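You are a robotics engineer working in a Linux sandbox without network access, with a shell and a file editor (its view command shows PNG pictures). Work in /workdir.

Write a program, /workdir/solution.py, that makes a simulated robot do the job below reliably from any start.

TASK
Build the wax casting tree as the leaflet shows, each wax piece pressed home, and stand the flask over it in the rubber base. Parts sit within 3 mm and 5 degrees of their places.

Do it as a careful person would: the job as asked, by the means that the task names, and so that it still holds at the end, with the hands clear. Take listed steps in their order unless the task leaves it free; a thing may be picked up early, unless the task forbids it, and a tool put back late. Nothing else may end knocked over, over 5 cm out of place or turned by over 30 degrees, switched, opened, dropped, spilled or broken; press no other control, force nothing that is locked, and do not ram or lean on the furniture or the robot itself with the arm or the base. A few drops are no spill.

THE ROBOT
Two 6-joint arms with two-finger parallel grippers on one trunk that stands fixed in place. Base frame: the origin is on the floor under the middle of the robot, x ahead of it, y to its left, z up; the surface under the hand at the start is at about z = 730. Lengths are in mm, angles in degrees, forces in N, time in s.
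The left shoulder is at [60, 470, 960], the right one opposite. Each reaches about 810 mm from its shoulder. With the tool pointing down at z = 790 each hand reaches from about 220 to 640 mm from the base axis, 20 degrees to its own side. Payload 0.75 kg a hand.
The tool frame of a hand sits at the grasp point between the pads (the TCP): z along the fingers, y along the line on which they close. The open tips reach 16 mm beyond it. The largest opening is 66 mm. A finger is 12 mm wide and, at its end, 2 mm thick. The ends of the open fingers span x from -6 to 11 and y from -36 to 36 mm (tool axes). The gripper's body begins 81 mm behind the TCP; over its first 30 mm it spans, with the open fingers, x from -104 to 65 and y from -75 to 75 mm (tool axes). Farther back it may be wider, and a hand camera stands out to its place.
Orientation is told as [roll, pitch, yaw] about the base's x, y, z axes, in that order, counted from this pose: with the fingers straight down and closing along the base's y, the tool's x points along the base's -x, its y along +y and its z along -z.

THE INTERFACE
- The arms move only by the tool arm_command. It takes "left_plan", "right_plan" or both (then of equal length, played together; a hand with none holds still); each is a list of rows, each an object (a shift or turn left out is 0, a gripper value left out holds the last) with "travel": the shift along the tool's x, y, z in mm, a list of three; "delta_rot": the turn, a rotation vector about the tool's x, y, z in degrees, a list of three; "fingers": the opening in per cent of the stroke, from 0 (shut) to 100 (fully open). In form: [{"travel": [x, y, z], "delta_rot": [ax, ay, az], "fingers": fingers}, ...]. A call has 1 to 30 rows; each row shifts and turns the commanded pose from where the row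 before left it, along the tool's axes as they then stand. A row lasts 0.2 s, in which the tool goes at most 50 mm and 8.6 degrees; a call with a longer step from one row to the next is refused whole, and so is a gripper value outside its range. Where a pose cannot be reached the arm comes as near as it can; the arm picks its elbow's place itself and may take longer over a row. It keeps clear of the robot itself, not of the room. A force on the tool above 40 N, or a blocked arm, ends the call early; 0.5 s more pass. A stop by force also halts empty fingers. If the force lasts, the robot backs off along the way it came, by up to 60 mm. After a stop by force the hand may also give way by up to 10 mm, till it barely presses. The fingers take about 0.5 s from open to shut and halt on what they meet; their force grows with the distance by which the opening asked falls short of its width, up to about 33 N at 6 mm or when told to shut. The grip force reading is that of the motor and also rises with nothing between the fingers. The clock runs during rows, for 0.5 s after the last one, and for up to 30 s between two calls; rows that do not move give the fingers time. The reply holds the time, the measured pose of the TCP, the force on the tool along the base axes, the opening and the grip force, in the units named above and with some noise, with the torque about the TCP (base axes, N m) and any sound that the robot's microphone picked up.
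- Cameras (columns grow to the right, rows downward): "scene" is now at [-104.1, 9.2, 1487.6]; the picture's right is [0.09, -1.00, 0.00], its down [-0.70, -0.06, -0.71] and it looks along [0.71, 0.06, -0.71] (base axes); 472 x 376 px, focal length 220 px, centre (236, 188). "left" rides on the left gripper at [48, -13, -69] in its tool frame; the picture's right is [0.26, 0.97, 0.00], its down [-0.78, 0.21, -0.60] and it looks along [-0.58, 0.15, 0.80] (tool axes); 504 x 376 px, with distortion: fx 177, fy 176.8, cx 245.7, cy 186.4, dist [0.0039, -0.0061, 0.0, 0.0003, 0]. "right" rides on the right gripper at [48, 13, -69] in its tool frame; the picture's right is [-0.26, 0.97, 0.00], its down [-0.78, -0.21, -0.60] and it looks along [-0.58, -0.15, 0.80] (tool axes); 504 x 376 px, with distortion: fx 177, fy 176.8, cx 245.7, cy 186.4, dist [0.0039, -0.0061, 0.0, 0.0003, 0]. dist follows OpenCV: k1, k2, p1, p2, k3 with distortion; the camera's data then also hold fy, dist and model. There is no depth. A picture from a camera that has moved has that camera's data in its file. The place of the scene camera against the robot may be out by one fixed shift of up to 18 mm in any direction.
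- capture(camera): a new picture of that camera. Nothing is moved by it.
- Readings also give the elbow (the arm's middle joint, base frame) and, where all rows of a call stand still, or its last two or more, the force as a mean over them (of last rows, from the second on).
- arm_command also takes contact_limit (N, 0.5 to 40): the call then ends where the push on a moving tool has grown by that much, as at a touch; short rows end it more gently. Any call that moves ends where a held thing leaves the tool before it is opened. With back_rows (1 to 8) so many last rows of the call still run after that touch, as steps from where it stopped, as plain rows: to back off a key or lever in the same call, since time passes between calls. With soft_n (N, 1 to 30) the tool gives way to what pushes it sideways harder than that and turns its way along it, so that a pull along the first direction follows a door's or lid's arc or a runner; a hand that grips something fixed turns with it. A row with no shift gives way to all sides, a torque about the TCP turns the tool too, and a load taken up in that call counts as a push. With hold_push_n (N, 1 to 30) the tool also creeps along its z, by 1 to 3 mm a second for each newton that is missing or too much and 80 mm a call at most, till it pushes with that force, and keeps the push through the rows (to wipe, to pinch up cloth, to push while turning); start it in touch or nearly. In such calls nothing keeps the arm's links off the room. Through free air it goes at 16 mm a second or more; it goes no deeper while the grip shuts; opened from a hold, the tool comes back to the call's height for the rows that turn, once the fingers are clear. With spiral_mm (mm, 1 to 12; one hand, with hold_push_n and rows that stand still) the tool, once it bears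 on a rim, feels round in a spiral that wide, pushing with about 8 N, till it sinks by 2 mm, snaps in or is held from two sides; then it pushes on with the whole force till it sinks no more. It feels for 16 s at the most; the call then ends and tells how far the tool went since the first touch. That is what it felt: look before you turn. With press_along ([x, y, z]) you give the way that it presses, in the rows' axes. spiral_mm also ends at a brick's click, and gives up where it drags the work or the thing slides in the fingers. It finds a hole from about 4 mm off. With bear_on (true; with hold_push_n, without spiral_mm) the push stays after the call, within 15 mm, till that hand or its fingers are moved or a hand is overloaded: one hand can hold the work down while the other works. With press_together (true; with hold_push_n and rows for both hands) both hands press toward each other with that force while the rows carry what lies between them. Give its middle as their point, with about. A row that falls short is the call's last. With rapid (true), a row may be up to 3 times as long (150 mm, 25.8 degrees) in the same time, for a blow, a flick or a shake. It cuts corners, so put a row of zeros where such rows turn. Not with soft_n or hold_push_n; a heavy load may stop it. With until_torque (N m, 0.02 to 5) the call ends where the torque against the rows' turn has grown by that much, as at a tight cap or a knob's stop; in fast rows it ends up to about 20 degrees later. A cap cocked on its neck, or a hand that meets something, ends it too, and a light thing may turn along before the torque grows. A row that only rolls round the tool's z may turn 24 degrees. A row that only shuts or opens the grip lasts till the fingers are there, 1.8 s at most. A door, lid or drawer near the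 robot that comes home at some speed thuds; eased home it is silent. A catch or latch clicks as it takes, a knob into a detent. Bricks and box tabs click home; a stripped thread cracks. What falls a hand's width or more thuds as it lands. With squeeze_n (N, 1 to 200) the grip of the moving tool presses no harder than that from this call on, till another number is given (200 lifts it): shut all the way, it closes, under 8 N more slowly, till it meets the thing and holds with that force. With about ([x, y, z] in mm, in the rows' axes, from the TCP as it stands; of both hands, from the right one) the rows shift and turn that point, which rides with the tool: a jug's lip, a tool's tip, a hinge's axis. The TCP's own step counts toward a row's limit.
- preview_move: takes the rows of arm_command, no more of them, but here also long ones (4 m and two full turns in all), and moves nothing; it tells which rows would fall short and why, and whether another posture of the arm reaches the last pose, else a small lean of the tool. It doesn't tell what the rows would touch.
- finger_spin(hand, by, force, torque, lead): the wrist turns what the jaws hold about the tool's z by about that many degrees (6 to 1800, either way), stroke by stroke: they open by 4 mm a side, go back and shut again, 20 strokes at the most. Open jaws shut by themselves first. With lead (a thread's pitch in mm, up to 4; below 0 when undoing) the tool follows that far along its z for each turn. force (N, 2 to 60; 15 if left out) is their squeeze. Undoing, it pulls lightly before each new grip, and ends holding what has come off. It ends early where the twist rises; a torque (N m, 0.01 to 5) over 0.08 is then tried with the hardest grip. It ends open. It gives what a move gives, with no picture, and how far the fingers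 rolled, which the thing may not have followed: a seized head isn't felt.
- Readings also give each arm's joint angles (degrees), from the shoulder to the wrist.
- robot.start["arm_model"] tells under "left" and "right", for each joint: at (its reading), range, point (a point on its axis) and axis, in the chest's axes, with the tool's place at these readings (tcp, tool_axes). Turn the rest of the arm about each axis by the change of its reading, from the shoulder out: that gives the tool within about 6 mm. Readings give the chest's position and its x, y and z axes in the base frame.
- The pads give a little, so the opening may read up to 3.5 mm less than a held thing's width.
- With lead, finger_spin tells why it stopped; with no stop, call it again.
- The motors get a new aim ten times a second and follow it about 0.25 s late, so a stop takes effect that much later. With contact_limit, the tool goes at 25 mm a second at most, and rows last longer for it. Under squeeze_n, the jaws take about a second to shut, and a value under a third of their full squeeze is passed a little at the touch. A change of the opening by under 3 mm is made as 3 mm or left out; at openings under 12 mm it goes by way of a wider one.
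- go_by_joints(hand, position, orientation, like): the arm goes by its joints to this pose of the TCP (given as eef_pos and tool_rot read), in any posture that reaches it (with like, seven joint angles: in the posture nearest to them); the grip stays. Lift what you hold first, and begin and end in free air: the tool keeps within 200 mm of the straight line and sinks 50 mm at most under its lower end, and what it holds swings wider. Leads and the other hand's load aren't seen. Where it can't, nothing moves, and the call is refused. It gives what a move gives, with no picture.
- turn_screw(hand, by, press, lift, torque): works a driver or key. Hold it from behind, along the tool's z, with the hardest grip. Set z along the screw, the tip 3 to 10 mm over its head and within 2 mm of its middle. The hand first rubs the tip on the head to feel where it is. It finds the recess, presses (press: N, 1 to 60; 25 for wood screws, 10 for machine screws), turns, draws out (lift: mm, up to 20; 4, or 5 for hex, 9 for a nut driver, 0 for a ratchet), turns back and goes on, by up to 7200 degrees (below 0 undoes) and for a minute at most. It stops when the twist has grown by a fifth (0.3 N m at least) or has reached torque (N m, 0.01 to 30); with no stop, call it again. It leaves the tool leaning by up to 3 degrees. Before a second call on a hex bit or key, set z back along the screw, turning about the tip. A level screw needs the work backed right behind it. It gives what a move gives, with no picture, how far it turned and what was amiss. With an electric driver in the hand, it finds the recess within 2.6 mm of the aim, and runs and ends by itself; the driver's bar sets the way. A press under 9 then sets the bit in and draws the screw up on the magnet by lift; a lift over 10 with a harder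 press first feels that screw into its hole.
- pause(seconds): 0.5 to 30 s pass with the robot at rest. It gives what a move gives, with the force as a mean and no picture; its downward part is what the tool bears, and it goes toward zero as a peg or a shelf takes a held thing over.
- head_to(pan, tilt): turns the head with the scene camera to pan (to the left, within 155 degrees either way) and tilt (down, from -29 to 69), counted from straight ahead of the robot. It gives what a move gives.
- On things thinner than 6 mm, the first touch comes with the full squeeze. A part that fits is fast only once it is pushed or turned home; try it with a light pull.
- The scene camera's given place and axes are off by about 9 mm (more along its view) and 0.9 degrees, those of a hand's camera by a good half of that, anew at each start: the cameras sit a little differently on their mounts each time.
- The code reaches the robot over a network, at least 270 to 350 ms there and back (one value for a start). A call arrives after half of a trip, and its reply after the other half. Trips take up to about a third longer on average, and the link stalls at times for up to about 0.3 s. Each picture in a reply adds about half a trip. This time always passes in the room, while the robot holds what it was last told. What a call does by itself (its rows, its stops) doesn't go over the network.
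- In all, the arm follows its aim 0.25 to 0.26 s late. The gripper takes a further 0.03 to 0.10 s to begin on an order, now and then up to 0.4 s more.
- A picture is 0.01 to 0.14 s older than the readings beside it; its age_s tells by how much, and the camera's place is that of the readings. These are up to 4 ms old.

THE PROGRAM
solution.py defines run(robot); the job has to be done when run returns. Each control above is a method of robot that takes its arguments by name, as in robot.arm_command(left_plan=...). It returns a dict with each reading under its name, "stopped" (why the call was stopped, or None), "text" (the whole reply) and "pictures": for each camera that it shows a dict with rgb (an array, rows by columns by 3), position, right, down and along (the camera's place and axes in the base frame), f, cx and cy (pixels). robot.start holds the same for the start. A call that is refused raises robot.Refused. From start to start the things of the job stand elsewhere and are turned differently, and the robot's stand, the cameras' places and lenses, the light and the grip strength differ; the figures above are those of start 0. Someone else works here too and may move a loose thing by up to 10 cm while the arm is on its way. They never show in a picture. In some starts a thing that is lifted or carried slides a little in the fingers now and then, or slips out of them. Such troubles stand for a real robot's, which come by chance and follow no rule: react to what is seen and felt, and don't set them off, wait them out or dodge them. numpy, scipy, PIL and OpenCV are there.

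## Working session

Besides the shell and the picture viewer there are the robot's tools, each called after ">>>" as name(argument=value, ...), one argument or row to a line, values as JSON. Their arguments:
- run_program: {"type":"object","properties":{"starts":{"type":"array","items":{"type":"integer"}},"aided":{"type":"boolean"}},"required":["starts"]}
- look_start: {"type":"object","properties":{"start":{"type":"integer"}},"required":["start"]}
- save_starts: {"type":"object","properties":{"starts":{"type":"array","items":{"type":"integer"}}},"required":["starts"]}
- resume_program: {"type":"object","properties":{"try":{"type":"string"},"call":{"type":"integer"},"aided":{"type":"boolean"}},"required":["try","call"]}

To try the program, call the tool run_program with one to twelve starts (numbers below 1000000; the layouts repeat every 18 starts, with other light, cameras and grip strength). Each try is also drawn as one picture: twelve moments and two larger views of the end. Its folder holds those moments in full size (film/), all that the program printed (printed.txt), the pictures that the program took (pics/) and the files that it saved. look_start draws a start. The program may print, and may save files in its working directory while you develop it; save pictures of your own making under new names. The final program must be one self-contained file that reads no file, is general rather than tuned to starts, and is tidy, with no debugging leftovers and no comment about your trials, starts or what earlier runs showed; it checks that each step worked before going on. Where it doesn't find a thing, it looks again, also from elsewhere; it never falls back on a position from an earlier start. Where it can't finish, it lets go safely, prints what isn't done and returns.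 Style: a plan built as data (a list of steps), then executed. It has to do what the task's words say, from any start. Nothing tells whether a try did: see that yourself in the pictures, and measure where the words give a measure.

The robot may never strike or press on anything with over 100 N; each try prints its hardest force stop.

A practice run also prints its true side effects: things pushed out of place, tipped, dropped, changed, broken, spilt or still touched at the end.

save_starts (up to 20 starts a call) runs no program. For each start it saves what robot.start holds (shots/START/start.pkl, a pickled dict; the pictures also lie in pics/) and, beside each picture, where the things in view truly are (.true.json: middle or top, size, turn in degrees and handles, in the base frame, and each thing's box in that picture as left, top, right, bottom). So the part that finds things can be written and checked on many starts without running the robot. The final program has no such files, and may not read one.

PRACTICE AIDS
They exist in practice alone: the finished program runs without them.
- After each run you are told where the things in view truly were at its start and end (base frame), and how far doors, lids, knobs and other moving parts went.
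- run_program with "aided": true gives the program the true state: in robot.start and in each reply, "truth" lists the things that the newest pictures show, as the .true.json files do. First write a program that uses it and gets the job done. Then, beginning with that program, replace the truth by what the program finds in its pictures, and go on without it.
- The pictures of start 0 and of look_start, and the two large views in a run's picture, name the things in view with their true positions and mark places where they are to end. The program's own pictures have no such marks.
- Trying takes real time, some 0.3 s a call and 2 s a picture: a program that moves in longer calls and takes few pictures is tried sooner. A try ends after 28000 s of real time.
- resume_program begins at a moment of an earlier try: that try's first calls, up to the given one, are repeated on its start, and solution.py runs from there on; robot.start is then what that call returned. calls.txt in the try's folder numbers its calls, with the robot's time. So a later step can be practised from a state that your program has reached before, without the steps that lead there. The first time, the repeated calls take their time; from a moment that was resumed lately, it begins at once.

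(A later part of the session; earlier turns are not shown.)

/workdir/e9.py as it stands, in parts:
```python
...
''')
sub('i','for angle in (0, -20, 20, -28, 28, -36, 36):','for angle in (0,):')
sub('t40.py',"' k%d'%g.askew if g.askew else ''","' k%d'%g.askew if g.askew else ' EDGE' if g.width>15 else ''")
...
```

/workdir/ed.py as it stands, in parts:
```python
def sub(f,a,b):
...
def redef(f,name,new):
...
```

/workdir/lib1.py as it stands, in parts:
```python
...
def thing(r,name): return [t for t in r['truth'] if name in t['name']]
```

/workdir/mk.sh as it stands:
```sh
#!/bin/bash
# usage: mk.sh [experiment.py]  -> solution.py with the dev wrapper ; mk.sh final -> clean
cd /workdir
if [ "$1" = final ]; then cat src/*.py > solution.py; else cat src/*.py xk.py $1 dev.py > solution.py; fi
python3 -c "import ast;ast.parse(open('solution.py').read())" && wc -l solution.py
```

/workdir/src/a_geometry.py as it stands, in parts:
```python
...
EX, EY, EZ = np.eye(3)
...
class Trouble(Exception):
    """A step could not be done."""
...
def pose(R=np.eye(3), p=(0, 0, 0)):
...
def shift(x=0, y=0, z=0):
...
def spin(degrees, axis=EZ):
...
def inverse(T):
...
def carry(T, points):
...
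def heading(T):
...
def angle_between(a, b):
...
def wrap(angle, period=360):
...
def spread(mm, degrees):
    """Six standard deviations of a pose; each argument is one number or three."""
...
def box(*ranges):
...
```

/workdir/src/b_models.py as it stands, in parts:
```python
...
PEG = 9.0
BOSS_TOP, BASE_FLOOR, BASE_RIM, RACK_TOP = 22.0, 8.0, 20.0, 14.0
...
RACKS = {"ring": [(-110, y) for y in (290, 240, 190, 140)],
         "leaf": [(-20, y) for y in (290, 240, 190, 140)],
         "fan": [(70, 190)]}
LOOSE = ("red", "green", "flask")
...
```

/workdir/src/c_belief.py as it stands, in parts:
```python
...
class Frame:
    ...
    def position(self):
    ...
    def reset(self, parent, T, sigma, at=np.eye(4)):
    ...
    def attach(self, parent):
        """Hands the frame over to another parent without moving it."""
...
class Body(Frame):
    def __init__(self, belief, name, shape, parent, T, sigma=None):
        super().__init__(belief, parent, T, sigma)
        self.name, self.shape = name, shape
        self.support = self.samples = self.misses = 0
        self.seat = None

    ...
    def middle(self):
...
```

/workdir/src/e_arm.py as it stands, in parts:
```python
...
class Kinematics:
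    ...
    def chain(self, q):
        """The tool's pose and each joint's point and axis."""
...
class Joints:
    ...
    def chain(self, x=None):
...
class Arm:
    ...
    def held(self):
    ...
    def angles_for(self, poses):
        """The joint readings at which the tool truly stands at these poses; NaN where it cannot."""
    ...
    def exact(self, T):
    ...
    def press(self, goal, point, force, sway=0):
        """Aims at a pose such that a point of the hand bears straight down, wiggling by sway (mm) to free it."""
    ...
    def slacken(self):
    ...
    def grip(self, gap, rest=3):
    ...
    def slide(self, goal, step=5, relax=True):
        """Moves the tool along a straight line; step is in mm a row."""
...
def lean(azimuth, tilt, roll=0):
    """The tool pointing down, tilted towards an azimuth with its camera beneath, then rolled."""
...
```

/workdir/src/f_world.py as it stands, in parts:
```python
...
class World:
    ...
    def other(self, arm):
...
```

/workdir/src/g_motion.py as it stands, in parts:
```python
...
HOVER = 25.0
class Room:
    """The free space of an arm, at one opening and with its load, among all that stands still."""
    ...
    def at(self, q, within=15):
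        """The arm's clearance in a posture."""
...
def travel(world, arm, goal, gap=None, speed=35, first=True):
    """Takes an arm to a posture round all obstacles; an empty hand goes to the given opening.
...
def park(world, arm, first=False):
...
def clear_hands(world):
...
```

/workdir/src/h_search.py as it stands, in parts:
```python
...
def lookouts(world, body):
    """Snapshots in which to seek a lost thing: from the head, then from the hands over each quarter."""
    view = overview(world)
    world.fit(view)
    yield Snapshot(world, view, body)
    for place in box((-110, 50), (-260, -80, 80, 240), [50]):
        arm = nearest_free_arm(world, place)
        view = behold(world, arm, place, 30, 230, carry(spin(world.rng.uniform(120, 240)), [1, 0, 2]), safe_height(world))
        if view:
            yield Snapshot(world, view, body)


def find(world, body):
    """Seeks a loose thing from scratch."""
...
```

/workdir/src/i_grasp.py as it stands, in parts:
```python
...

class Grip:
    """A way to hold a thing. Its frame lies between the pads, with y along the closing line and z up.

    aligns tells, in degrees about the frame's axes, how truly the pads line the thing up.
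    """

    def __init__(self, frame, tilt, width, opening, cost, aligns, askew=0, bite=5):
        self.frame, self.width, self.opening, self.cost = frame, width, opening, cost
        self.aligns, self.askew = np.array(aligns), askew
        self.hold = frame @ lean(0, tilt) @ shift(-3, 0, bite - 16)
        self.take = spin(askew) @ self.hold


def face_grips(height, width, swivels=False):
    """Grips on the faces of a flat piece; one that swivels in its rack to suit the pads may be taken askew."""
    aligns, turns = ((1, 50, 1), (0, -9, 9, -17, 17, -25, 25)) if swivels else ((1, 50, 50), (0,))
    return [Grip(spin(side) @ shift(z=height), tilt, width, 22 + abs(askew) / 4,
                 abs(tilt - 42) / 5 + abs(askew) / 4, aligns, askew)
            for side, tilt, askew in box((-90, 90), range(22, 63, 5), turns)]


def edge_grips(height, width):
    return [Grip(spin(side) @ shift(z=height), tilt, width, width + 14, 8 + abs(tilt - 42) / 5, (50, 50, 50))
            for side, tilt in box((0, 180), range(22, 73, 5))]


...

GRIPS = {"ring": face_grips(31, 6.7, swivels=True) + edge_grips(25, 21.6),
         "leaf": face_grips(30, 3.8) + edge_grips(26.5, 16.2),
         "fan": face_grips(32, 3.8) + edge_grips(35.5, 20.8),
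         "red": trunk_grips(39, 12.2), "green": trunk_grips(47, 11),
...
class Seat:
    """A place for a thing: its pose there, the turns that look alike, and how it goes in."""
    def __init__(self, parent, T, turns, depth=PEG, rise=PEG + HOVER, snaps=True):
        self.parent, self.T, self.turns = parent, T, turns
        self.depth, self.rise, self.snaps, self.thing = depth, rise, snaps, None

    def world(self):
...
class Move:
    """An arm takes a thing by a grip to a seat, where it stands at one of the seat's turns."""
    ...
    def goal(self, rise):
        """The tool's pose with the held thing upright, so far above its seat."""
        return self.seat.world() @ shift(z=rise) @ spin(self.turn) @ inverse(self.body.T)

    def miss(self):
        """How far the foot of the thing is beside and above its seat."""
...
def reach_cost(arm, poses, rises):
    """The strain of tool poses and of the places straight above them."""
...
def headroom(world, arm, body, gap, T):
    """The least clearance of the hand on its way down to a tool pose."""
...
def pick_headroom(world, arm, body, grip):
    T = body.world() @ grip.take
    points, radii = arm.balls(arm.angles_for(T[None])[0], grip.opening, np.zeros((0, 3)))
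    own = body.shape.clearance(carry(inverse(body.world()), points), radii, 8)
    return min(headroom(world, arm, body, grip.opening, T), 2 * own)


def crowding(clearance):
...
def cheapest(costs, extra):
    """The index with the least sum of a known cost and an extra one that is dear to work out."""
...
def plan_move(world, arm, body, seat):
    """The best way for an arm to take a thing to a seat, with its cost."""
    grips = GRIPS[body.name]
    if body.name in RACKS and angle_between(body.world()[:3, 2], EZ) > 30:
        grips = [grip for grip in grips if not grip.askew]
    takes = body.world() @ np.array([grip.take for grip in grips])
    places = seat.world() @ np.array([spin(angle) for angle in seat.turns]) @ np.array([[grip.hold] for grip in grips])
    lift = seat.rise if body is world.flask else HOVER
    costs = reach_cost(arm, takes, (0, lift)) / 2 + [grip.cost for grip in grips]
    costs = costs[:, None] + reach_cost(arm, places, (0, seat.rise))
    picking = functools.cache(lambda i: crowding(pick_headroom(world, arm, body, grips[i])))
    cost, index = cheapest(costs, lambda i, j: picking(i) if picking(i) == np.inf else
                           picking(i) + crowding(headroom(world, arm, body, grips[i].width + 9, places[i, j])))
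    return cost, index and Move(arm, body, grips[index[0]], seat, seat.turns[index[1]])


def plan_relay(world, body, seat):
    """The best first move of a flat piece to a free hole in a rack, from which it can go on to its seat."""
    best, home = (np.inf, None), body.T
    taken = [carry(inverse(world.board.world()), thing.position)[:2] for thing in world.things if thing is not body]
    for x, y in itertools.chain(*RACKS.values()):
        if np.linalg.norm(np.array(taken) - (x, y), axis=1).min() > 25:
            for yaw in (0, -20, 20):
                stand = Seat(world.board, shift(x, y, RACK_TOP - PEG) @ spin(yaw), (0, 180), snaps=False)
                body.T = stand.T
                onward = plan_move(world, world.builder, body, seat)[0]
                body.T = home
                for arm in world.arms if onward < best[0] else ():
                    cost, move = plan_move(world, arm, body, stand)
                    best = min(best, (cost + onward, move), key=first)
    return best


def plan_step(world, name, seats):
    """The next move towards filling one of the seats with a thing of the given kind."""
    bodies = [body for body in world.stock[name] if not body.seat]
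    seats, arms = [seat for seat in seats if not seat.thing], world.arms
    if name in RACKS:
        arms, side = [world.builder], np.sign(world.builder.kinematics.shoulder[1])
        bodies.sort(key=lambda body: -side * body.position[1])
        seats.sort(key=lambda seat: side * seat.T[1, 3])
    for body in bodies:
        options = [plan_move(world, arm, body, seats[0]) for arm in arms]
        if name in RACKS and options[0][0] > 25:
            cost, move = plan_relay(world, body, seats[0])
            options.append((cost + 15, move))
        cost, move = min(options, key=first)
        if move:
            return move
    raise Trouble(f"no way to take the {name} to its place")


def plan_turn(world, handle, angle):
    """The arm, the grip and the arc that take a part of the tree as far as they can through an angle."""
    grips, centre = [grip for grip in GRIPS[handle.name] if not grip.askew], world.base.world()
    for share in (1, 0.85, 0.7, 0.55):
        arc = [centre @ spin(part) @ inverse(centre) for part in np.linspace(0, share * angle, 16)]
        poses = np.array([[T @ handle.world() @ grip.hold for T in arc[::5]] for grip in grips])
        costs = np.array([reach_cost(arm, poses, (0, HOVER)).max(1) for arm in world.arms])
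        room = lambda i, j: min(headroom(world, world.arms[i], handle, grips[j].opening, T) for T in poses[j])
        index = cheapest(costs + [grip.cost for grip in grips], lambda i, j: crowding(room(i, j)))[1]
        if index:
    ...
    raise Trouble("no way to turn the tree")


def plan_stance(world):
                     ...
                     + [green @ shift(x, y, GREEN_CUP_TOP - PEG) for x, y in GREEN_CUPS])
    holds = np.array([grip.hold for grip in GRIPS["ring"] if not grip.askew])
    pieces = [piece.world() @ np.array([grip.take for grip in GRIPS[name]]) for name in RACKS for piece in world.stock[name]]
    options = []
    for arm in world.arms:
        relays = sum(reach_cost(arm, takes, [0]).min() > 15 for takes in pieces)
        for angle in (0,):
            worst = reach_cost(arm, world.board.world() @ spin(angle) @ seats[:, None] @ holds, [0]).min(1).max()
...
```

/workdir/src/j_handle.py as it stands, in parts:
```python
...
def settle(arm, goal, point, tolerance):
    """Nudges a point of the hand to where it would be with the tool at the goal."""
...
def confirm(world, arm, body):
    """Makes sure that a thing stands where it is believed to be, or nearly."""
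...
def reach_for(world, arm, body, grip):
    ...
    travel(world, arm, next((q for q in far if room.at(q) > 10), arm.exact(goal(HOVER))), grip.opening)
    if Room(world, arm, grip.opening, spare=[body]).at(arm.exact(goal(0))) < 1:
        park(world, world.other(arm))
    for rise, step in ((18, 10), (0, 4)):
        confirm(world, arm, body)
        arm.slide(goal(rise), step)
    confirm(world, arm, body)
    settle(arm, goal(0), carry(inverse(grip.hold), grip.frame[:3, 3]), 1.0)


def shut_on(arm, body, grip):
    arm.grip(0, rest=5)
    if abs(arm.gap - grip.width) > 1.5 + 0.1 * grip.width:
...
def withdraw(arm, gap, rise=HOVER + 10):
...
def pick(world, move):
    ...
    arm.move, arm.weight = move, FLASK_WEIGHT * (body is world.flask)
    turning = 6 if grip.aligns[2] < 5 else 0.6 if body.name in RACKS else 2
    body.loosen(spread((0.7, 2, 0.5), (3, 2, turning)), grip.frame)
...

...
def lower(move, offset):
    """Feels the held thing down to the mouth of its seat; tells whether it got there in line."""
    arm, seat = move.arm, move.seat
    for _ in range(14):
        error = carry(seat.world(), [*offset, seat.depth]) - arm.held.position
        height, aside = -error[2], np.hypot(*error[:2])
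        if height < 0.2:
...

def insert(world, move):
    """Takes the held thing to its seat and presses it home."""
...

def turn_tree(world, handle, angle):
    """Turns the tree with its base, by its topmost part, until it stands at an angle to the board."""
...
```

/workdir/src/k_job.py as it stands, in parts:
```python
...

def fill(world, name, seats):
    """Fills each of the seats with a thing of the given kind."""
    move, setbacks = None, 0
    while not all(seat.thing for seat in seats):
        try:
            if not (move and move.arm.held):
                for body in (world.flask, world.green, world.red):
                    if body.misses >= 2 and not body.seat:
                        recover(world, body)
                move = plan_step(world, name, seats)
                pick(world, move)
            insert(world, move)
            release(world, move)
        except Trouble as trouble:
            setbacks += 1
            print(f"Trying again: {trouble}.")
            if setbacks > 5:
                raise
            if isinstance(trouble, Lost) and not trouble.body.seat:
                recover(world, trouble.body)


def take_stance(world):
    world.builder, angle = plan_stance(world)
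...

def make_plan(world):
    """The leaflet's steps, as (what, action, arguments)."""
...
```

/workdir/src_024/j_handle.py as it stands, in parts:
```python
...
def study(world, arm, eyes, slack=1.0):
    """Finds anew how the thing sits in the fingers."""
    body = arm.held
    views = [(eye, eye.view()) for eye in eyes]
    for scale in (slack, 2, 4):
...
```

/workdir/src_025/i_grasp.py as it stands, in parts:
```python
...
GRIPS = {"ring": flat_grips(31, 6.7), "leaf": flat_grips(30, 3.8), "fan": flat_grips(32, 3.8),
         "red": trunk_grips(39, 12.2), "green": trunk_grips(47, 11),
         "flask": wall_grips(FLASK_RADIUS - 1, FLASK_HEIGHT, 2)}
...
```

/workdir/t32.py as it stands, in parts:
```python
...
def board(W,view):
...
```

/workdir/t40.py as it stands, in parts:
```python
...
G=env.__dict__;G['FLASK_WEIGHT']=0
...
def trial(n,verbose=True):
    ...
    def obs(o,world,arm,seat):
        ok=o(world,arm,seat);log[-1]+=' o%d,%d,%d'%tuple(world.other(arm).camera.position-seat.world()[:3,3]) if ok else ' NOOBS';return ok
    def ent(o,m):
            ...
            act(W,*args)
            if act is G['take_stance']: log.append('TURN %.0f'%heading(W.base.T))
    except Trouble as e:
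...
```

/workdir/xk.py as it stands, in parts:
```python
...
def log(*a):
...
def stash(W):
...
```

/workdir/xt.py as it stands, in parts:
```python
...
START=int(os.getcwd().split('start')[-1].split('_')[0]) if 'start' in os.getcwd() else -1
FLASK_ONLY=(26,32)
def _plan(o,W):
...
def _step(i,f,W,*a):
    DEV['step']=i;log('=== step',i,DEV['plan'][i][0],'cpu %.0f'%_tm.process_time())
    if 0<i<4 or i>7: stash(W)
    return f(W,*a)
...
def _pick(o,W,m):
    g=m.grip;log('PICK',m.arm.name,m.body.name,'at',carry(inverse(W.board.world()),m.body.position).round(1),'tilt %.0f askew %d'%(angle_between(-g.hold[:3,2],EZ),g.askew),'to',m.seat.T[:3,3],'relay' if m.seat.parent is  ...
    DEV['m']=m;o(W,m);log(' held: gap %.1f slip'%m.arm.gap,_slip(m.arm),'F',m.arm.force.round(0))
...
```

```bash
cd /workdir; export OMP_NUM_THREADS=1 OPENBLAS_NUM_THREADS=1; python3 t55.py 025_start1 025_start12 | grep -v ^ring | cut -c1-130; cat > e10.py <<'E'
from ed import *
sub('i','for angle in (0,):','for angle in (0, -20, 20, -28, 28, -36, 36):')
redef('i','face_grips','''
def face_grips(height, width, swivels=False):
    """Grips on the faces of a flat piece. Taken askew it turns in its rack; only a ring does so all the way."""
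    return [Grip(spin(side) @ shift(z=height), tilt, width, 22 + abs(askew) / 4,
                 abs(tilt - 42) / 5 + abs(askew) / 4 + (30 if askew and not swivels else 0),
                 (1, 50, 1 if swivels else 2.5 if askew else 50), askew)
            for side, tilt, askew in box((-90, 90), range(22, 63, 5), (0, -9, 9, -17, 17, -25, 25))]
''')
sub('j','turning = 6 if grip.aligns[2] < 5','turning = 6 if grip.aligns[2] < 5')
sub('i','holds = np.array([grip.hold for grip in GRIPS["ring"] if not grip.askew])','holds = np.array([grip.hold for grip in GRIPS["ring"] if grip.cost < 5 and not grip.askew])')
sub('i','pieces = [piece.world() @ np.array([grip.take for grip in GRIPS[name]]) for name in RACKS for piece in world.stock[name]]','takes = {name: np.array([grip.take for grip in GRIPS[name] if grip.cost < 15]) for name in RACKS}\n    pieces = [piece.world() @ takes[name] for name in RACKS for piece in world.stock[name]]')
sub('i','relays = sum(reach_cost(arm, takes, [0]).min() > 15 for takes in pieces)','relays = sum(reach_cost(arm, poses, [0]).min() > 15 for poses in pieces)')
sub('t40.py',"            if act is G['take_stance']: log.append('TURN %.0f'%heading(W.base.T))","            if act in (G['take_stance'],G['turn_tree']): log.append('TURN %.0f'%heading(W.base.T))")
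sub('t40.py',"' o%d,%d,%d'%tuple(world.other(arm).camera.position-seat.world()[:3,3]) if ok","' o%d'%np.linalg.norm(world.other(arm).camera.position-seat.world()[:3,3]) if ok")
E
python3 e10.py; (python3 t40.py 4 6 7  > o1.txt 2>&1 &); python3 t40.py 11 9 0; sleep 15; cat o1.txt
```

```text
025_start1
leaf o(t4 T0 e4) (t4 T1 e4) (t-3 T-5 e-2) (t-3 T-5 e-2) (t-3 T-5 e-2) (t-3 T-5 e-1)
leaf o(t4 T0 e4) (t4 T1 e4) (t-3 T-5 e-3) (t-3 T-5 e-3) (t-3 T-5 e-3) (t-3 T-5 e-2)
leaf o(t2 T0 e2) (t2 T1 e3) (t-4 T-5 e-3) (t-4 T-5 e-3) (t-3 T-5 e-3) (t-3 T-5 e-3)
leaf o(t2 T0 e3) (t3 T2 e3) (t-2 T-3 e-2) (t-2 T-3 e-2) (t-2 T-3 e-2) (t-2 T-3 e-2)
fan o(t3 T0 e3) (t3 T2 e3) (t-3 T-3 e-2) (t-3 T-3 e-1) (t-4 T-4 e-2) (t-3 T-4 e-1)
025_start12
leaf o(t5 T0 e5) (t5 T1 e5) (t-3 T-6 e-2) (t-3 T-6 e-2) (t-4 T-6 e-2) (t-4 T-6 e-2)
leaf o(t5 T0 e5) (t5 T1 e5) (t-3 T-6 e-3) (t-3 T-6 e-3) (t-3 T-6 e-3) (t-3 T-6 e-3)
leaf o(t6 T0 e6) (t6 T2 e6) (t-2 T-5 e-2) (t-2 T-5 e-2) (t-2 T-5 e-3) (t-2 T-5 e-3)
leaf o(t5 T0 e6) (t5 T1 e6) (t-1 T-5 e1) (t-1 T-5 e1) (t-3 T-6 e-1) (t-3 T-6 e-1)
fan o(t5 T0 e5) (t5 T1 e4) (t-2 T-5 e-2) (t-2 T-5 e-3) (t-2 T-5 e-2) (t-2 T-5 e-2)
11 cpu 27 sim 1007 calls 290 pics 152 Rred t35 s52 b63 o217; TURN 0; Lring t42 s51 b53 RELAY o175; Rring t22 k-17 s49 b58 o214; Rring t32 s50 b56 o161; Rring t42 s41 b47 o194; Rring t52 k-9 s45 b54 o195; Rgreen t35 s47 b67 o201; Rleaf t42 s45 b56 o123; Rleaf t47 s39 b52 o161; Lleaf t42 s42 b53 RELAY o155; Rleaf t42 s36 b53 o145; Lleaf t42 s42 b53 RELAY o138; Rleaf t42 s42 b57 o198; Lfan t42 EDGE s42 b43 RELAY o133; Rfan t32 s39 b58 o161; TURN 0; Rflask t20 s34 b51 o217
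9 cpu 17 sim 815 calls 235 pics 124 Rred t35 s52 b67 o210; TURN 20; Lring t47 s60 b27 o145; Lring t42 s58 b33 o167; Lring t42 s53 b26 o156; Lring t42 s50 b25 o160; Rgreen t35 s40 b51 o120; Lleaf t42 s53 b36 o143; Lleaf t47 s54 b32 o149; Lleaf t42 s48 b33 o155; Lleaf t42 s46 b29 o162; Lfan t37 s52 b44 o149; TURN 0; Rflask t20 s32 b56 o230
0 cpu 18 sim 728 calls 216 pics 116 Lred t35 s43 b42 o283; TURN 0; Lring t42 s45 b42 o148; Lring t42 s46 b46 o140; Lring t42 s39 b40 o138; Lring t42 s40 b43 o157; Lgreen t35 s39 b47 o148; Lleaf t42 s36 b44 o149; Lleaf t42 s41 b48 o144; Lleaf t42 s38 b49 o143; Lleaf t42 s33 b44 o125; Lfan t37 s36 b49 o143; TURN 0; Rflask t40 s45 b38 o228
4 cpu 23 sim 872 calls 245 pics 125 Rred t35 s43 b50 o201; TURN 0; Rring t22 s44 b55 o163; Rring t42 s46 b55 o168; Rring t42 s38 b49 o193; Rring t42 s41 b53 o238; Rgreen t35 s31 b33 o179; Rleaf t42 s41 b57 o149; Rleaf t42 s35 b53 o181; Rleaf t47 s34 b56 o201; Lleaf t42 s40 b35 RELAY o108; Rleaf t42 s39 b59 o215; Rfan t47 k-25 s36 b58 o158; TURN 0; Rflask t20 s36 b76 o224
6 cpu 21 sim 825 calls 245 pics 133 Rred t45 s60 b28 o163; TURN 28; Lring t47 s59 b29 o121; Lring t42 s58 b35 o173; Lring t42 s52 b28 o126; Lring t42 s50 b28 o135; Lgreen t35 s53 b39 o116; Lleaf t42 s52 b37 o124; Lleaf t47 s54 b34 o96; Lleaf t42 s48 b36 o139; Lleaf t42 s45 b31 o137; Lfan t42 EDGE s31 b39 RELAY o218; Lfan t37 s52 b45 o142; TURN -0; Rflask t50 s49 b36 o205
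7 cpu 24 sim 846 calls 247 pics 133 Rred t35 s55 b32 o151; TURN 28; Lring t52 s66 b28 o113; Lring t52 s62 b27 o147; Lring t47 s58 b25 o142; Lring t42 s56 b31 o149; Rgreen t35 s52 b40 o113; Lleaf t52 s57 b27 o113; Lleaf t52 s61 b32 o118; Lleaf t42 s56 b40 o136; Lleaf t42 s52 b35 o113; Lfan t42 EDGE s31 b39 RELAY o254; Lfan t42 s58 b44 o121; TURN -0; Rflask t40 s44 b39 o225
```

```bash
cd /workdir; export OMP_NUM_THREADS=1 OPENBLAS_NUM_THREADS=1; cat > e11.py <<'E'
from ed import *
sub('c','self.seat = None','self.placed = False')
redef('i','Grip','''
class Grip:
    """A way to hold a thing. Its frame lies between the pads, with y along the closing line and z up.

    aligns: how truly the pads line the thing up, in degrees about the frame's axes.
    askew: how far the thing turns in its rack to suit the pads. low: the tips rest on the board.
    """

    def __init__(self, frame, tilt, width, opening, cost, aligns, askew=0, bite=5, low=False):
        self.frame, self.width, self.opening, self.cost = frame, width, opening, cost
        self.aligns, self.askew, self.low = np.array(aligns), askew, low
        self.hold = frame @ lean(0, tilt) @ shift(-3, 0, bite - 16)
        self.take = spin(askew) @ self.hold
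''')
redef('i','face_grips','''
def face_grips(height, width, lag=0):
    """Grips on the faces of a flat piece; lag is the angle to the pads within which friction holds it."""
    return [Grip(spin(side + lag * np.sign(askew)) @ shift(z=height), tilt, width, 22 + abs(askew) / 4,
                 abs(tilt - 42) / 5 + abs(askew) / 4 + 10 * lag * bool(askew),
                 (1, 50, 50 if lag and not askew else 1), askew)
            for side, tilt, askew in box((-90, 90), range(22, 63, 5), (0, -9, 9, -17, 17, -25, 25))]
''')
redef('i','edge_grips','''
def edge_grips(height, width, lying):
    """Grips on the edges of a flat piece; lying is the height of these edges when it lies on the board."""
    grips = [Grip(spin(side) @ shift(z=height), tilt, width, width + 14, 8 + abs(tilt - 42) / 5, (50, 50, 50))
             for side, tilt in box((0, 180), range(22, 73, 5))]
    return grips + [Grip(spin(side) @ shift(lying - 6.3, 0, height), tilt, width, width + 12, 60 + abs(tilt - 66) / 5,
                         (50, 50, 50), low=True) for side, tilt in box((0, 180), range(50, 87, 4))]
''')
sub('i','''face_grips(31, 6.7, swivels=True) + edge_grips(25, 21.6),''','''face_grips(31, 6.7) + edge_grips(25, 21.6, 3.3),''')
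sub('i','face_grips(30, 3.8) + edge_grips(26.5, 16.2)','face_grips(30, 3.8, lag=3) + edge_grips(26.5, 16.2, 2.5)')
sub('i','face_grips(32, 3.8) + edge_grips(35.5, 20.8)','face_grips(32, 3.8, lag=3) + edge_grips(35.5, 20.8, 2.3)')
sub('i','''    return min(headroom(world, arm, body, grip.opening, T), 2 * own)''','''    return min(headroom(world, arm, body, grip.opening, shift(z=5 * grip.low) @ T), 2 * own)''')
sub('i','''    grips = GRIPS[body.name]
    if body.name in RACKS and angle_between(body.world()[:3, 2], EZ) > 30:
        grips = [grip for grip in grips if not grip.askew]
''','''    upright = angle_between(body.world()[:3, 2], EZ) < 30
    grips = [grip for grip in GRIPS[body.name] if not (grip.low if upright else grip.askew)]
''')
redef('i','plan_relay','''
def stands(world, body):
    """The free holes in the racks, where a flat piece can be stood for a new grip."""
    taken = carry(inverse(world.board.world()), [thing.middle for thing in world.things if thing is not body])
    holes = [hole for hole in itertools.chain(*RACKS.values()) if cdist([hole], taken[:, :2]).min() > 25]
    yaws = (0, -20, 20) if angle_between(body.world()[:3, 2], EZ) < 30 else (0, -20, 20, -45, 45, 90)
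    return [Seat(world.board, shift(x, y, RACK_TOP - PEG) @ spin(yaw), (0, 180), snaps=False)
            for x, y in holes for yaw in yaws if body.name in RACKS]


def plan_relay(world, body, seat):
    """The best first move of a flat piece to a stand from which it can go on to its seat."""
    best, home = (np.inf, None), body.T
    for stand in stands(world, body):
        body.T = stand.T
        onward = plan_move(world, world.builder, body, seat)[0]
        body.T = home
        for arm in world.arms if onward < best[0] else ():
            cost, move = plan_move(world, arm, body, stand)
            best = min(best, (cost + onward, move), key=first)
    return best


def plan_stow(world, arm):
    """The best move of the held piece to a stand, or None."""
    moves = [Move(arm, arm.held, arm.move.grip, stand, turn_) for stand in stands(world, arm.held) for turn_ in (0, 180)]
    goals = np.reshape([move.goal(0) for move in moves], (-1, 4, 4))
    room = lambda i: crowding(headroom(world, arm, arm.held, arm.gap + 10, goals[i]))
    index = moves and cheapest(reach_cost(arm, goals, (0, PEG + HOVER)), room)[1]
    return moves[index[0]] if index else None
''')
sub('i','if not body.seat]','if not body.placed]')
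sub('i','''    if name in RACKS:
        arms, side = [world.builder], np.sign(world.builder.kinematics.shoulder[1])
        bodies.sort(key=lambda body: -side * body.position[1])''','''    if name in RACKS:
        arms, side = [world.builder], np.sign(world.builder.kinematics.shoulder[1])
        bodies.sort(key=lambda body: -side * body.position[1])''')
sub('i','grips, centre = [grip for grip in GRIPS[handle.name] if not grip.askew], world.base.world()','grips, centre = [grip for grip in GRIPS[handle.name] if not (grip.askew or grip.low)], world.base.world()')
sub('j','''    if Room(world, arm, grip.opening, spare=[body]).at(arm.exact(goal(0))) < 1:
        park(world, world.other(arm))
    for rise, step in ((18, 10), (0, 4)):
        confirm(world, arm, body)
        arm.slide(goal(rise), step)
    confirm(world, arm, body)
    settle(arm, goal(0), carry(inverse(grip.hold), grip.frame[:3, 3]), 1.0)
''','''    if Room(world, arm, grip.opening, spare=[body]).at(arm.exact(goal(0))) < 1:
        park(world, world.other(arm))
    last, pinch = 2 * grip.low, carry(inverse(grip.hold), grip.frame[:3, 3])
    for rise, step in ((18, 10), (last, 4)):
        confirm(world, arm, body)
        arm.slide(goal(rise), step)
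    confirm(world, arm, body)
    settle(arm, goal(last), pinch, 1.0)
    if grip.low:
        arm.press(goal(-1), carry(goal(0), pinch), 2)
''')
sub('j','''    arm, seat = move.arm, move.seat
    travel(world, arm, arm.exact(move.goal(seat.rise)))
''','''    arm, seat = move.arm, move.seat
    back_off(move)
    travel(world, arm, arm.exact(move.goal(seat.rise)))
''')
sub('j','''def insert(world, move):''','''def back_off(move):
    """Lifts the held thing straight up if it is in its seat or just over it."""
    aside, height = move.miss()
    if aside < 15 and height < move.seat.rise - 5:
        move.arm.slide(shift(z=move.seat.rise - height) @ move.arm.tool.world(), 4)


def insert(world, move):''')
redef('j','release','''
def let_go(arm, parent):
    if arm.weight:
        arm.weight = 0
        arm.slacken()
    arm.held.attach(parent)
    arm.move = None


def release(world, move):
    """Lets go of a thing in its seat, and looks whether it stays there."""
    arm, body, seat = move.arm, move.body, move.seat
    let_go(arm, seat.parent)
    turn_ = wrap(heading(inverse(seat.T) @ body.T), 90 if body in (world.red, world.green) else 360)
    body.reset(seat.parent, seat.T @ spin(turn_), spread(0.2 if seat.snaps else 0.7, (0.5, 0.5, 1)))
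    seat.filled = body.placed = seat.snaps
    withdraw(arm, arm.gap + 10)
    confirm(world, arm, body)
    if np.abs(move.miss()).max() > 2.5:
        raise Trouble(f"the {body.name} is not in its seat")
    seat.filled, body.placed = True, seat.parent is not world.board


def lay_down(world, arm):
    """Sets the held thing down on a bare part of the board."""
    body, T = arm.held, arm.tool.world()
    back_off(arm.move)
    foot = np.r_[body.middle[:2], carry(body.world(), body.shape.corners)[:, 2].min()]
    spots = carry(world.board.world(), box(range(-130, 100, 30), range(-290, 100, 30), [0]))
    goals = np.array([shift(*(spot - foot)) @ pose(arm.tool.world()[:3, :3], arm.tool.position) for spot in spots])
    room = Room(world, arm, arm.gap + 10, spare=[], alone=True)
    costs = reach_cost(arm, goals, (0, HOVER)) + np.linalg.norm(spots - foot, axis=1) / 100
    index = cheapest(costs, lambda i: 60 - 3 * room.at(arm.angles_for(shift(z=20) @ goals[i])[0], 20))[1]
    if index:
        travel(world, arm, arm.exact(shift(z=HOVER) @ goals[index]))
        arm.slide(goals[index], 3)
    let_go(arm, world.board)
    world.things.remove(body)
    withdraw(arm, arm.gap + 10)
''')
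sub('j','body, T = arm.held, arm.tool.world()\n    back_off(arm.move)','body = arm.held\n    back_off(arm.move)')
sub('j','shift(*(spot - foot)) @ pose(arm.tool.world()[:3, :3], arm.tool.position)','shift(*(spot - foot)) @ arm.tool.world()')
sub('j','Room(world, arm, arm.gap + 10, spare=[], alone=True)','Room(world, arm, arm.gap + 10, alone=True)')
sub('j','''def turn_tree(world, handle, angle):''','''def put_away(world, arm):
    """Frees a hand: a flat piece goes back into a rack if it can, anything else onto the board."""
    with contextlib.suppress(Trouble):
        back_off(arm.move)
        move = plan_stow(world, arm)
        if move:
            arm.move = move
            insert(world, move)
            release(world, move)
    if arm.held:
        lay_down(world, arm)


def turn_tree(world, handle, angle):''')
sub('i','self.depth, self.rise, self.snaps, self.thing = depth, rise, snaps, None','self.depth, self.rise, self.snaps, self.filled = depth, rise, snaps, False')
sub('i','if not seat.thing]','if not seat.filled]')
redef('k','recover','''
def write_off(world, body):
    """Forgets the place of a thing that was moved or has slipped; what is left in the fingers is laid down."""
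    for arm in world.arms:
        if arm.held is body and arm.gap > 1.2:
            lay_down(world, arm)
        elif arm.held is body:
            let_go(arm, world.board)
    world.things = [thing for thing in world.things if thing is not body]


def find_missing(world):
    for body in itertools.chain(*reversed(world.stock.values())):
        if not body.placed and (body not in world.things or body.name in LOOSE and body.misses >= 2):
            find(world, body)
''')
redef('k','fill','''
def fill(world, name, seats):
    """Fills each of the seats with a thing of the given kind; a second setback in one grip calls for a new one."""
    move, faulty, setbacks = None, None, 0
    while not all(seat.filled for seat in seats):
        try:
            if not (move and move.arm.held):
                find_missing(world)
                move = plan_step(world, name, seats)
                pick(world, move)
            insert(world, move)
            release(world, move)
        except Trouble as trouble:
            setbacks += 1
            if setbacks > 4 + len(seats):
                raise
            print(f"Trying again: {trouble}.")
            if isinstance(trouble, Lost) and not trouble.body.placed:
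                write_off(world, trouble.body)
            elif move and move is faulty and move.arm.held:
                put_away(world, move.arm)
            faulty = move
''')
sub('k','''def make_plan(world):''','''def give_up(world):
    for arm in world.arms:
        with contextlib.suppress(Trouble):
            if arm.held:
                put_away(world, arm)
    with contextlib.suppress(Trouble):
        clear_hands(world)


def make_plan(world):''')
sub('k','''            return
''','''            give_up(world)
            return
''')
sub('h','''    for place in box((-110, 50), (-260, -80, 80, 240), [50]):
''','''    quarters = box((-110, 50), (-260, -80, 80, 240), [50])
    for place in quarters[np.argsort(cdist(quarters, [body.T[:3, 3]])[:, 0])]:
''')
# yaw of flat pieces: half way between the tier and the base
sub('i','''        return self.seat.world() @ shift(z=rise) @ spin(self.turn) @ inverse(self.body.T)''','''        return self.seat.world() @ shift(z=rise) @ spin(self.turn) @ inverse(self.body.T)''')
sub('xt.py',"if 0<i<4 or i>7: stash(W)","if 0<i<4 or i>7: stash(W)")
sub('xt.py',"FLASK_ONLY=(26,32)","FLASK_ONLY=()")
sub('xt.py',"'relay' if m.seat.parent is W.board else ''","'relay' if m.seat.parent is W.board else '','EDGE' if g.width>15 else '','LOW' if g.low else ''")
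E
python3 e11.py; (python3 t40.py 4 6   > o1.txt 2>&1 &); python3 t40.py 11 3; sleep 5; cat o1.txt
```

```text
11 cpu 27 sim 1018 calls 294 pics 152 Rred t35 s52 b63 o217; TURN 0; Lring t42 s51 b53 RELAY o175; Rring t22 k-17 s49 b58 o214; Rring t32 s50 b56 o161; Rring t42 s41 b47 o197; Rring t52 k-9 s45 b55 o213; Rgreen t35 s47 b67 o218; Rleaf t42 s45 b56 o124; Rleaf t47 s39 b52 o157; Lleaf t42 s42 b53 RELAY o129; Rleaf t42 s36 b53 o168; Lleaf t42 s42 b53 RELAY o163; Rleaf t42 s42 b57 o184; Lfan t42 EDGE s42 b43 RELAY o158; Rfan t32 s39 b58 o173; TURN 0; Rflask t20 s34 b51 o198
3 cpu 19 sim 780 calls 225 pics 116 Rred t35 s47 b65 o188; TURN 0; Lring t42 s58 b42 o143; Lring t42 s57 b44 o123; Lring t42 s50 b35 o115; Lring t42 s49 b37 o148; Rgreen t35 s36 b53 o140; Lleaf t42 s49 b42 o128; Lleaf t42 s55 b48 o134; Lleaf t42 s48 b44 o157; Lleaf t42 s43 b39 o128; Lfan t37 s49 b50 o151; TURN 0; Rflask t20 s28 b46 o253
4 cpu 19 sim 865 calls 243 pics 125 Rred t35 s43 b50 o201; TURN 0; Rring t22 s44 b55 o163; Rring t42 s46 b55 o168; Rring t42 s38 b49 o193; Rring t42 s41 b53 o238; Rgreen t35 s31 b33 o179; Rleaf t42 s41 b57 o149; Rleaf t42 s35 b53 o181; Rleaf t47 s34 b56 o201; Lleaf t42 s40 b35 RELAY o108; Rleaf t42 s39 b59 o215; Rfan t47 k-25 s35 b55 o183; TURN 0; Rflask t20 s36 b76 o260
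6 cpu 18 sim 825 calls 245 pics 133 Rred t45 s60 b28 o163; TURN 28; Lring t47 s59 b29 o121; Lring t42 s58 b35 o173; Lring t42 s52 b28 o126; Lring t42 s50 b28 o135; Lgreen t35 s53 b39 o116; Lleaf t42 s52 b37 o124; Lleaf t47 s54 b34 o96; Lleaf t42 s48 b36 o139; Lleaf t42 s45 b31 o137; Lfan t42 EDGE s31 b39 RELAY o218; Lfan t37 s52 b45 o142; TURN -0; Rflask t50 s49 b36 o205
```

```bash
cd /workdir; ls runs/025_start1 | grep -v "^st_" ; ./mk.sh xt.py
```

```text
calls.txt
dev.pkl
film
film.png
pics
printed.txt
rgb_0.npz
rgb_1.npz
rgb_2.npz
solution.py
trace.txt
2104 solution.py
```

>>> run_program(
  starts=[22,24,29,38],
  aided=true,
)

```text
start 22: the program ran to its end; ended at 1310 s after 619 calls; force stops 0; side effects: none; picture: runs/026_start22/film.png
truly, at the start (base frame, mm): steel casting flask middle [346.0, -171.0, 809.0], turned 38.0 degrees; red wax tier middle [566.0, -475.0, 762.0], turned 86.0 degrees; green wax tier middle [570.0, -324.0, 766.0], turned 179.0 degrees; beeswax ring middle [410.0, 110.0, 762.0], turned -90.0 degrees; beeswax ring middle [410.0, 60.0, 762.0], turned -90.0 degrees; beeswax ring middle [410.0, 10.0, 762.0], turned -90.0 degrees; beeswax ring middle [410.0, -40.0, 762.0], turned -90.0 degrees; beeswax leaf middle [500.0, 110.0, 765.0], turned -90.0 degrees; beeswax leaf middle [500.0, 60.0, 765.0], turned -90.0 degrees; beeswax leaf middle [500.0, 10.0, 765.0], turned -90.0 degrees; beeswax leaf middle [500.0, -40.0, 765.0], turned -90.0 degrees; beeswax fan middle [590.0, 10.0, 764.0], turned -90.0 degrees; rubber sprue base middle [520.0, -180.0, 750.0], turned -90.0 degrees; casting kit board middle [500.0, -180.0, 741.0], turned -90.0 degrees; striped cloth middle [515.0, 313.0, 757.0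], its own corners [[614.0, 361.0, 748.0], [646.0, 316.0, 744.0], [425.0, 195.0, 730.0], [419.0, 364.0, 730.0]], 29% lying open; casting tree leaflet middle [776.0, -190.0, 863.0], turned -90.0 degrees
truly, at the end (base frame, mm): steel casting flask middle [520.0, -180.0, 817.0], turned 18.0 degrees; red wax tier middle [520.0, -180.0, 774.0], turned -2.0 degrees; green wax tier middle [520.0, -180.0, 814.0], turned 178.0 degrees; beeswax ring middle [519.0, -207.0, 790.0], turned -89.0 degrees; beeswax ring middle [493.0, -180.0, 790.0], turned -93.0 degrees; beeswax ring middle [547.0, -181.0, 790.0], turned -92.0 degrees; beeswax ring middle [520.0, -153.0, 790.0], turned -92.0 degrees; beeswax leaf middle [501.0, -197.0, 840.0], turned -90.0 degrees; beeswax leaf middle [503.0, -162.0, 840.0], turned -92.0 degrees; beeswax leaf middle [538.0, -163.0, 840.0], turned -91.0 degrees; striped cloth middle [515.0, 313.0, 757.0], its own corners [[614.0, 361.0, 748.0], [646.0, 316.0, 744.0], [425.0, 195.0, 730.0], [419.0, 364.0, 730.0]], 29% lying open; cloth box middle [450.0, 665.0, 755.0], turned -90.0 degrees; rubber sprue base middle [520.0, -180.0, 750.0], turned -88.0 degrees; cedar lid middle [697.0, 665.0, 748.0], turned -90.0 degrees; casting kit board middle [500.0, -180.0, 741.0], turned -90.0 degrees
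Done: find the board.
Done: find the tiers and the flask.
  ! call 85 None ['heard: snap']
Done: press the red tier into the base.
Done: bring the cups within reach.
  ! call 132 None ['heard: snap']
  ! call 163 None ['heard: snap']
  ! call 194 None ['heard: snap']
  ! call 229 None ['heard: snap']
Done: press the rings into the red cups.
  ! call 258 None ['heard: snap']
Done: press the green tier into the red one.
  ! call 293 None ['heard: snap']
  ! call 327 None ['heard: snap']
  ! call 384 None ['heard: snap']
  ! call 451 None ['heard: snap']
Done: press the leaves into the green cups.
  ! call 485 None ['heard: snap']
Done: press the fan into the top.
Done: leave the tree square to the board.
Done: stand the flask in the base.
Done: take the hands clear.

start 24: the program ran to its end; ended at 444 s after 193 calls; force stops 0; side effects: none; picture: runs/026_start24/film.png
truly, at the start (base frame, mm): steel casting flask middle [609.0, -260.0, 809.0], turned -171.0 degrees; red wax tier middle [601.0, -111.0, 762.0], turned 17.0 degrees; green wax tier middle [442.0, 68.0, 766.0], turned 78.0 degrees; beeswax ring middle [460.0, 310.0, 762.0], turned -90.0 degrees; beeswax ring middle [460.0, 260.0, 762.0], turned -90.0 degrees; beeswax ring middle [460.0, 210.0, 762.0], turned -90.0 degrees; beeswax ring middle [460.0, 160.0, 762.0], turned -90.0 degrees; beeswax leaf middle [550.0, 310.0, 765.0], turned -90.0 degrees; beeswax leaf middle [550.0, 260.0, 765.0], turned -90.0 degrees; beeswax leaf middle [550.0, 210.0, 765.0], turned -90.0 degrees; beeswax leaf middle [550.0, 160.0, 765.0], turned -90.0 degrees; beeswax fan middle [640.0, 210.0, 764.0], turned -90.0 degrees; rubber sprue base middle [570.0, 20.0, 750.0], turned -90.0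 degrees; casting kit board middle [550.0, 20.0, 741.0], turned -90.0 degrees
truly, at the end (base frame, mm): steel casting flask middle [609.0, -260.0, 809.0], turned -171.0 degrees; red wax tier middle [570.0, 21.0, 774.0], turned 117.0 degrees; green wax tier middle [437.0, 2.0, 757.0], turned 79.0 degrees; beeswax ring middle [582.0, -3.0, 790.0], turned -63.0 degrees; beeswax ring middle [594.0, 33.0, 790.0], turned -63.0 degrees; beeswax ring middle [546.0, 8.0, 790.0], turned -61.0 degrees; beeswax ring middle [557.0, 45.0, 790.0], turned -64.0 degrees; striped cloth middle [565.0, 513.0, 757.0], its own corners [[664.0, 561.0, 748.0], [696.0, 516.0, 744.0], [475.0, 395.0, 730.0], [469.0, 564.0, 730.0]], 29% lying open
Done: find the board.
Done: find the tiers and the flask.
  ! call 57 None ['heard: snap']
Done: press the red tier into the base.
Done: bring the cups within reach.
  ! call 103 None ['heard: snap']
  ! call 131 None ['heard: snap']
  ! call 158 None ['heard: snap']
  ! call 187 None ['heard: snap']
Done: press the rings into the red cups.
Trying again: no way to take the green to its place.
Trying again: no way to take the green to its place.
Trying again: no way to take the green to its place.
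Trying again: no way to take the green to its place.
Trying again: no way to take the green to its place.
Giving up: no way to take the green to its place. Not done: press the green tier into the red one; press the leaves into the green cups; press the fan into the top; leave the tree square to the board; stand the flask in the base; take the hands clear.

start 29: the program ran to its end; ended at 1526 s after 692 calls; force stops 5, the hardest at 40 N; side effects: none; picture: runs/026_start29/film.png
truly, at the start (base frame, mm): steel casting flask middle [362.0, -111.0, 809.0], turned 10.0 degrees; red wax tier middle [474.0, -420.0, 762.0], turned 52.0 degrees; green wax tier middle [581.0, -365.0, 766.0], turned -1.0 degrees; beeswax ring middle [410.0, 160.0, 762.0], turned -90.0 degrees; beeswax ring middle [410.0, 110.0, 762.0], turned -90.0 degrees; beeswax ring middle [410.0, 60.0, 762.0], turned -90.0 degrees; beeswax ring middle [410.0, 10.0, 762.0], turned -90.0 degrees; beeswax leaf middle [500.0, 160.0, 765.0], turned -90.0 degrees; beeswax leaf middle [500.0, 60.0, 765.0], turned -90.0 degrees; beeswax leaf middle [500.0, 10.0, 765.0], turned -90.0 degrees; striped cloth middle [515.0, 363.0, 757.0], its own corners [[614.0, 411.0, 748.0], [646.0, 366.0, 744.0], [425.0, 245.0, 730.0], [419.0, 414.0, 730.0]], 29% lying open; casting kit board middle [500.0, -130.0, 741.0], turned -90.0 degrees; rubber sprue base middle [520.0, -130.0, 750.0], turned -90.0 degrees
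truly, at the end (base frame, mm): steel casting flask middle [522.0, -130.0, 817.0], turned 118.0 degrees; red wax tier middle [522.0, -130.0, 774.0], turned 91.0 degrees; green wax tier middle [522.0, -130.0, 814.0], turned 91.0 degrees; beeswax ring middle [522.0, -157.0, 790.0], turned -89.0 degrees; beeswax ring middle [495.0, -130.0, 790.0], turned -91.0 degrees; beeswax ring middle [549.0, -130.0, 790.0], turned -88.0 degrees; beeswax leaf middle [505.0, -148.0, 840.0], turned -88.0 degrees; beeswax leaf middle [504.0, -113.0, 840.0], turned -87.0 degrees; beeswax leaf middle [539.0, -112.0, 840.0], turned -88.0 degrees; beeswax fan middle [522.0, -130.0, 852.0], turned -88.0 degrees; striped cloth middle [515.0, 363.0, 757.0], its own corners [[614.0, 411.0, 748.0], [646.0, 366.0, 744.0], [425.0, 245.0, 730.0], [419.0, 414.0, 730.0]], 29% lying open; cloth box middle [450.0, 715.0, 755.0], turned -90.0 degrees; rubber sprue base middle [522.0, -130.0, 750.0], turned -89.0 degrees; cedar lid middle [697.0, 715.0, 748.0], turned -90.0 degrees; casting kit board middle [501.0, -130.0, 741.0], turned -90.0 degrees
! call 60 None ['heard: snap']
Done: press the red tier into the base.
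Done: bring the cups within reach.
  ! call 123 None ['heard: snap']
  ! call 152 None ['heard: snap']
  ! call 184 None ['heard: snap']
  ! call 221 None ['heard: snap']
Done: press the rings into the red cups.
  ! call 234 stopped in row 3 (right hand): the force on the tool passed its limit at 40 N (the readings are from after the stop); the commanded pose is now the measured one ['stopped in row 3 (right hand): the force on the tool passed its limit at 40 N (the readings are from after the stop); the commanded pose is now the measured one']
  ! call 236 stopped in row 3 (right hand): the force on the tool passed its limit at 40 N (the readings are from after the stop); the commanded pose is now the measured one ['stopped in row 3 (right hand): the force on the tool passed its limit at 40 N (the readings are from after the stop); the commanded pose is now the measured one']
Trying again: the green is not where it was.
  ! call 257 stopped in row 3 (right hand): the force on the tool passed its limit at 40 N (the readings are from after the stop); the commanded pose is now the measured one ['stopped in row 3 (right hand): the force on the tool passed its limit at 40 N (the readings are from after the stop); the commanded pose is now the measured one']
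  ! call 259 stopped in row 3 (right hand): the force on the tool passed its limit at 40 N (the readings are from after the stop); the commanded pose is now the measured one ['stopped in row 3 (right hand): the force on the tool passed its limit at 40 N (the readings are from after the stop); the commanded pose is now the measured one']
Trying again: the green is not where it was.
  ! call 279 stopped in row 3 (right hand): the force on the tool passed its limit at 40 N (the readings are from after the stop); the commanded pose is now the measured one ['stopped in row 3 (right hand): the force on the tool passed its limit at 40 N (the readings are from after the stop); the commanded pose is now the measured one']
  ! call 301 None ['heard: snap']
Done: press the green tier into the red one.
  ! call 331 None ['heard: snap']
  ! call 360 None ['heard: snap']
  ! call 425 None ['heard: snap']
  ! call 485 None ['heard: snap']
Done: press the leaves into the green cups.
  ! call 539 None ['heard: snap']
Done: press the fan into the top.
Done: leave the tree square to the board.
Done: stand the flask in the base.
Done: take the hands clear.

start 38: the program ran to its end; ended at 1806 s after 889 calls; force stops 0; side effects: none; picture: runs/026_start38/film.png
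truly, at the start (base frame, mm): steel casting flask middle [416.0, -229.0, 809.0], turned 153.0 degrees; red wax tier middle [309.0, -81.0, 762.0], turned 108.0 degrees; green wax tier middle [528.0, -273.0, 766.0], turned -54.0 degrees; beeswax ring middle [310.0, 260.0, 762.0], turned -90.0 degrees; beeswax ring middle [310.0, 210.0, 762.0], turned -90.0 degrees; beeswax ring middle [310.0, 160.0, 762.0], turned -90.0 degrees; beeswax ring middle [310.0, 110.0, 762.0], turned -90.0 degrees; beeswax leaf middle [400.0, 260.0, 765.0], turned -90.0 degrees; beeswax leaf middle [400.0, 210.0, 765.0], turned -90.0 degrees; beeswax leaf middle [400.0, 160.0, 765.0], turned -90.0 degrees; beeswax leaf middle [400.0, 110.0, 765.0], turned -90.0 degrees; beeswax fan middle [490.0, 160.0, 764.0], turned -90.0 degrees; striped cloth middle [415.0, 463.0, 757.0], its own corners [[514.0, 511.0, 748.0], [546.0, 466.0, 744.0], [325.0, 345.0, 730.0], [319.0, 514.0, 730.0]], 29% lying open; rubber sprue base middle [420.0, -30.0, 750.0], turned -90.0 degrees; casting kit board middle [400.0, -30.0, 741.0], turned -90.0 degrees
truly, at the end (base frame, mm): steel casting flask middle [418.0, -31.0, 817.0], turned 119.0 degrees; red wax tier middle [419.0, -30.0, 774.0], turned -177.0 degrees; green wax tier middle [419.0, -30.0, 814.0], turned 5.0 degrees; beeswax ring middle [420.0, -57.0, 790.0], turned -86.0 degrees; beeswax ring middle [446.0, -29.0, 790.0], turned -89.0 degrees; beeswax ring middle [392.0, -32.0, 790.0], turned -85.0 degrees; beeswax ring middle [418.0, -3.0, 790.0], turned -88.0 degrees; beeswax leaf middle [435.0, -11.0, 840.0], turned -86.0 degrees; beeswax leaf middle [400.0, -14.0, 840.0], turned -85.0 degrees; striped cloth middle [415.0, 463.0,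 757.0], its own corners [[514.0, 511.0, 748.0], [546.0, 466.0, 744.0], [325.0, 345.0, 730.0], [319.0, 514.0, 730.0]], 29% lying open; casting tree leaflet middle [675.0, -137.0, 863.0], turned -90.0 degrees; cloth box middle [350.0, 815.0, 755.0], turned -90.0 degrees; cedar lid middle [597.0, 815.0, 748.0], turned -90.0 degrees
Done: find the board.
Done: find the tiers and the flask.
  ! call 58 None ['heard: snap']
Done: press the red tier into the base.
Done: bring the cups within reach.
  ! call 98 None ['heard: snap']
Trying again: the ring does not go in.
  ! call 226 None ['heard: snap']
  ! call 252 None ['heard: snap']
  ! call 278 None ['heard: snap']
Done: press the rings into the red cups.
  ! call 309 None ['heard: snap']
Done: press the green tier into the red one.
  ! call 340 None ['heard: snap']
  ! call 369 None ['heard: snap']
  ! call 401 None ['heard: snap']
  ! call 427 None ['heard: snap']
Done: press the leaves into the green cups.
  ! call 456 None ['heard: snap']
Done: press the fan into the top.
Done: leave the tree square to the board.
Trying again: the flask does not go in.
Trying again: the flask does not go in.
Done: stand the flask in the base.
Done: take the hands clear.
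```

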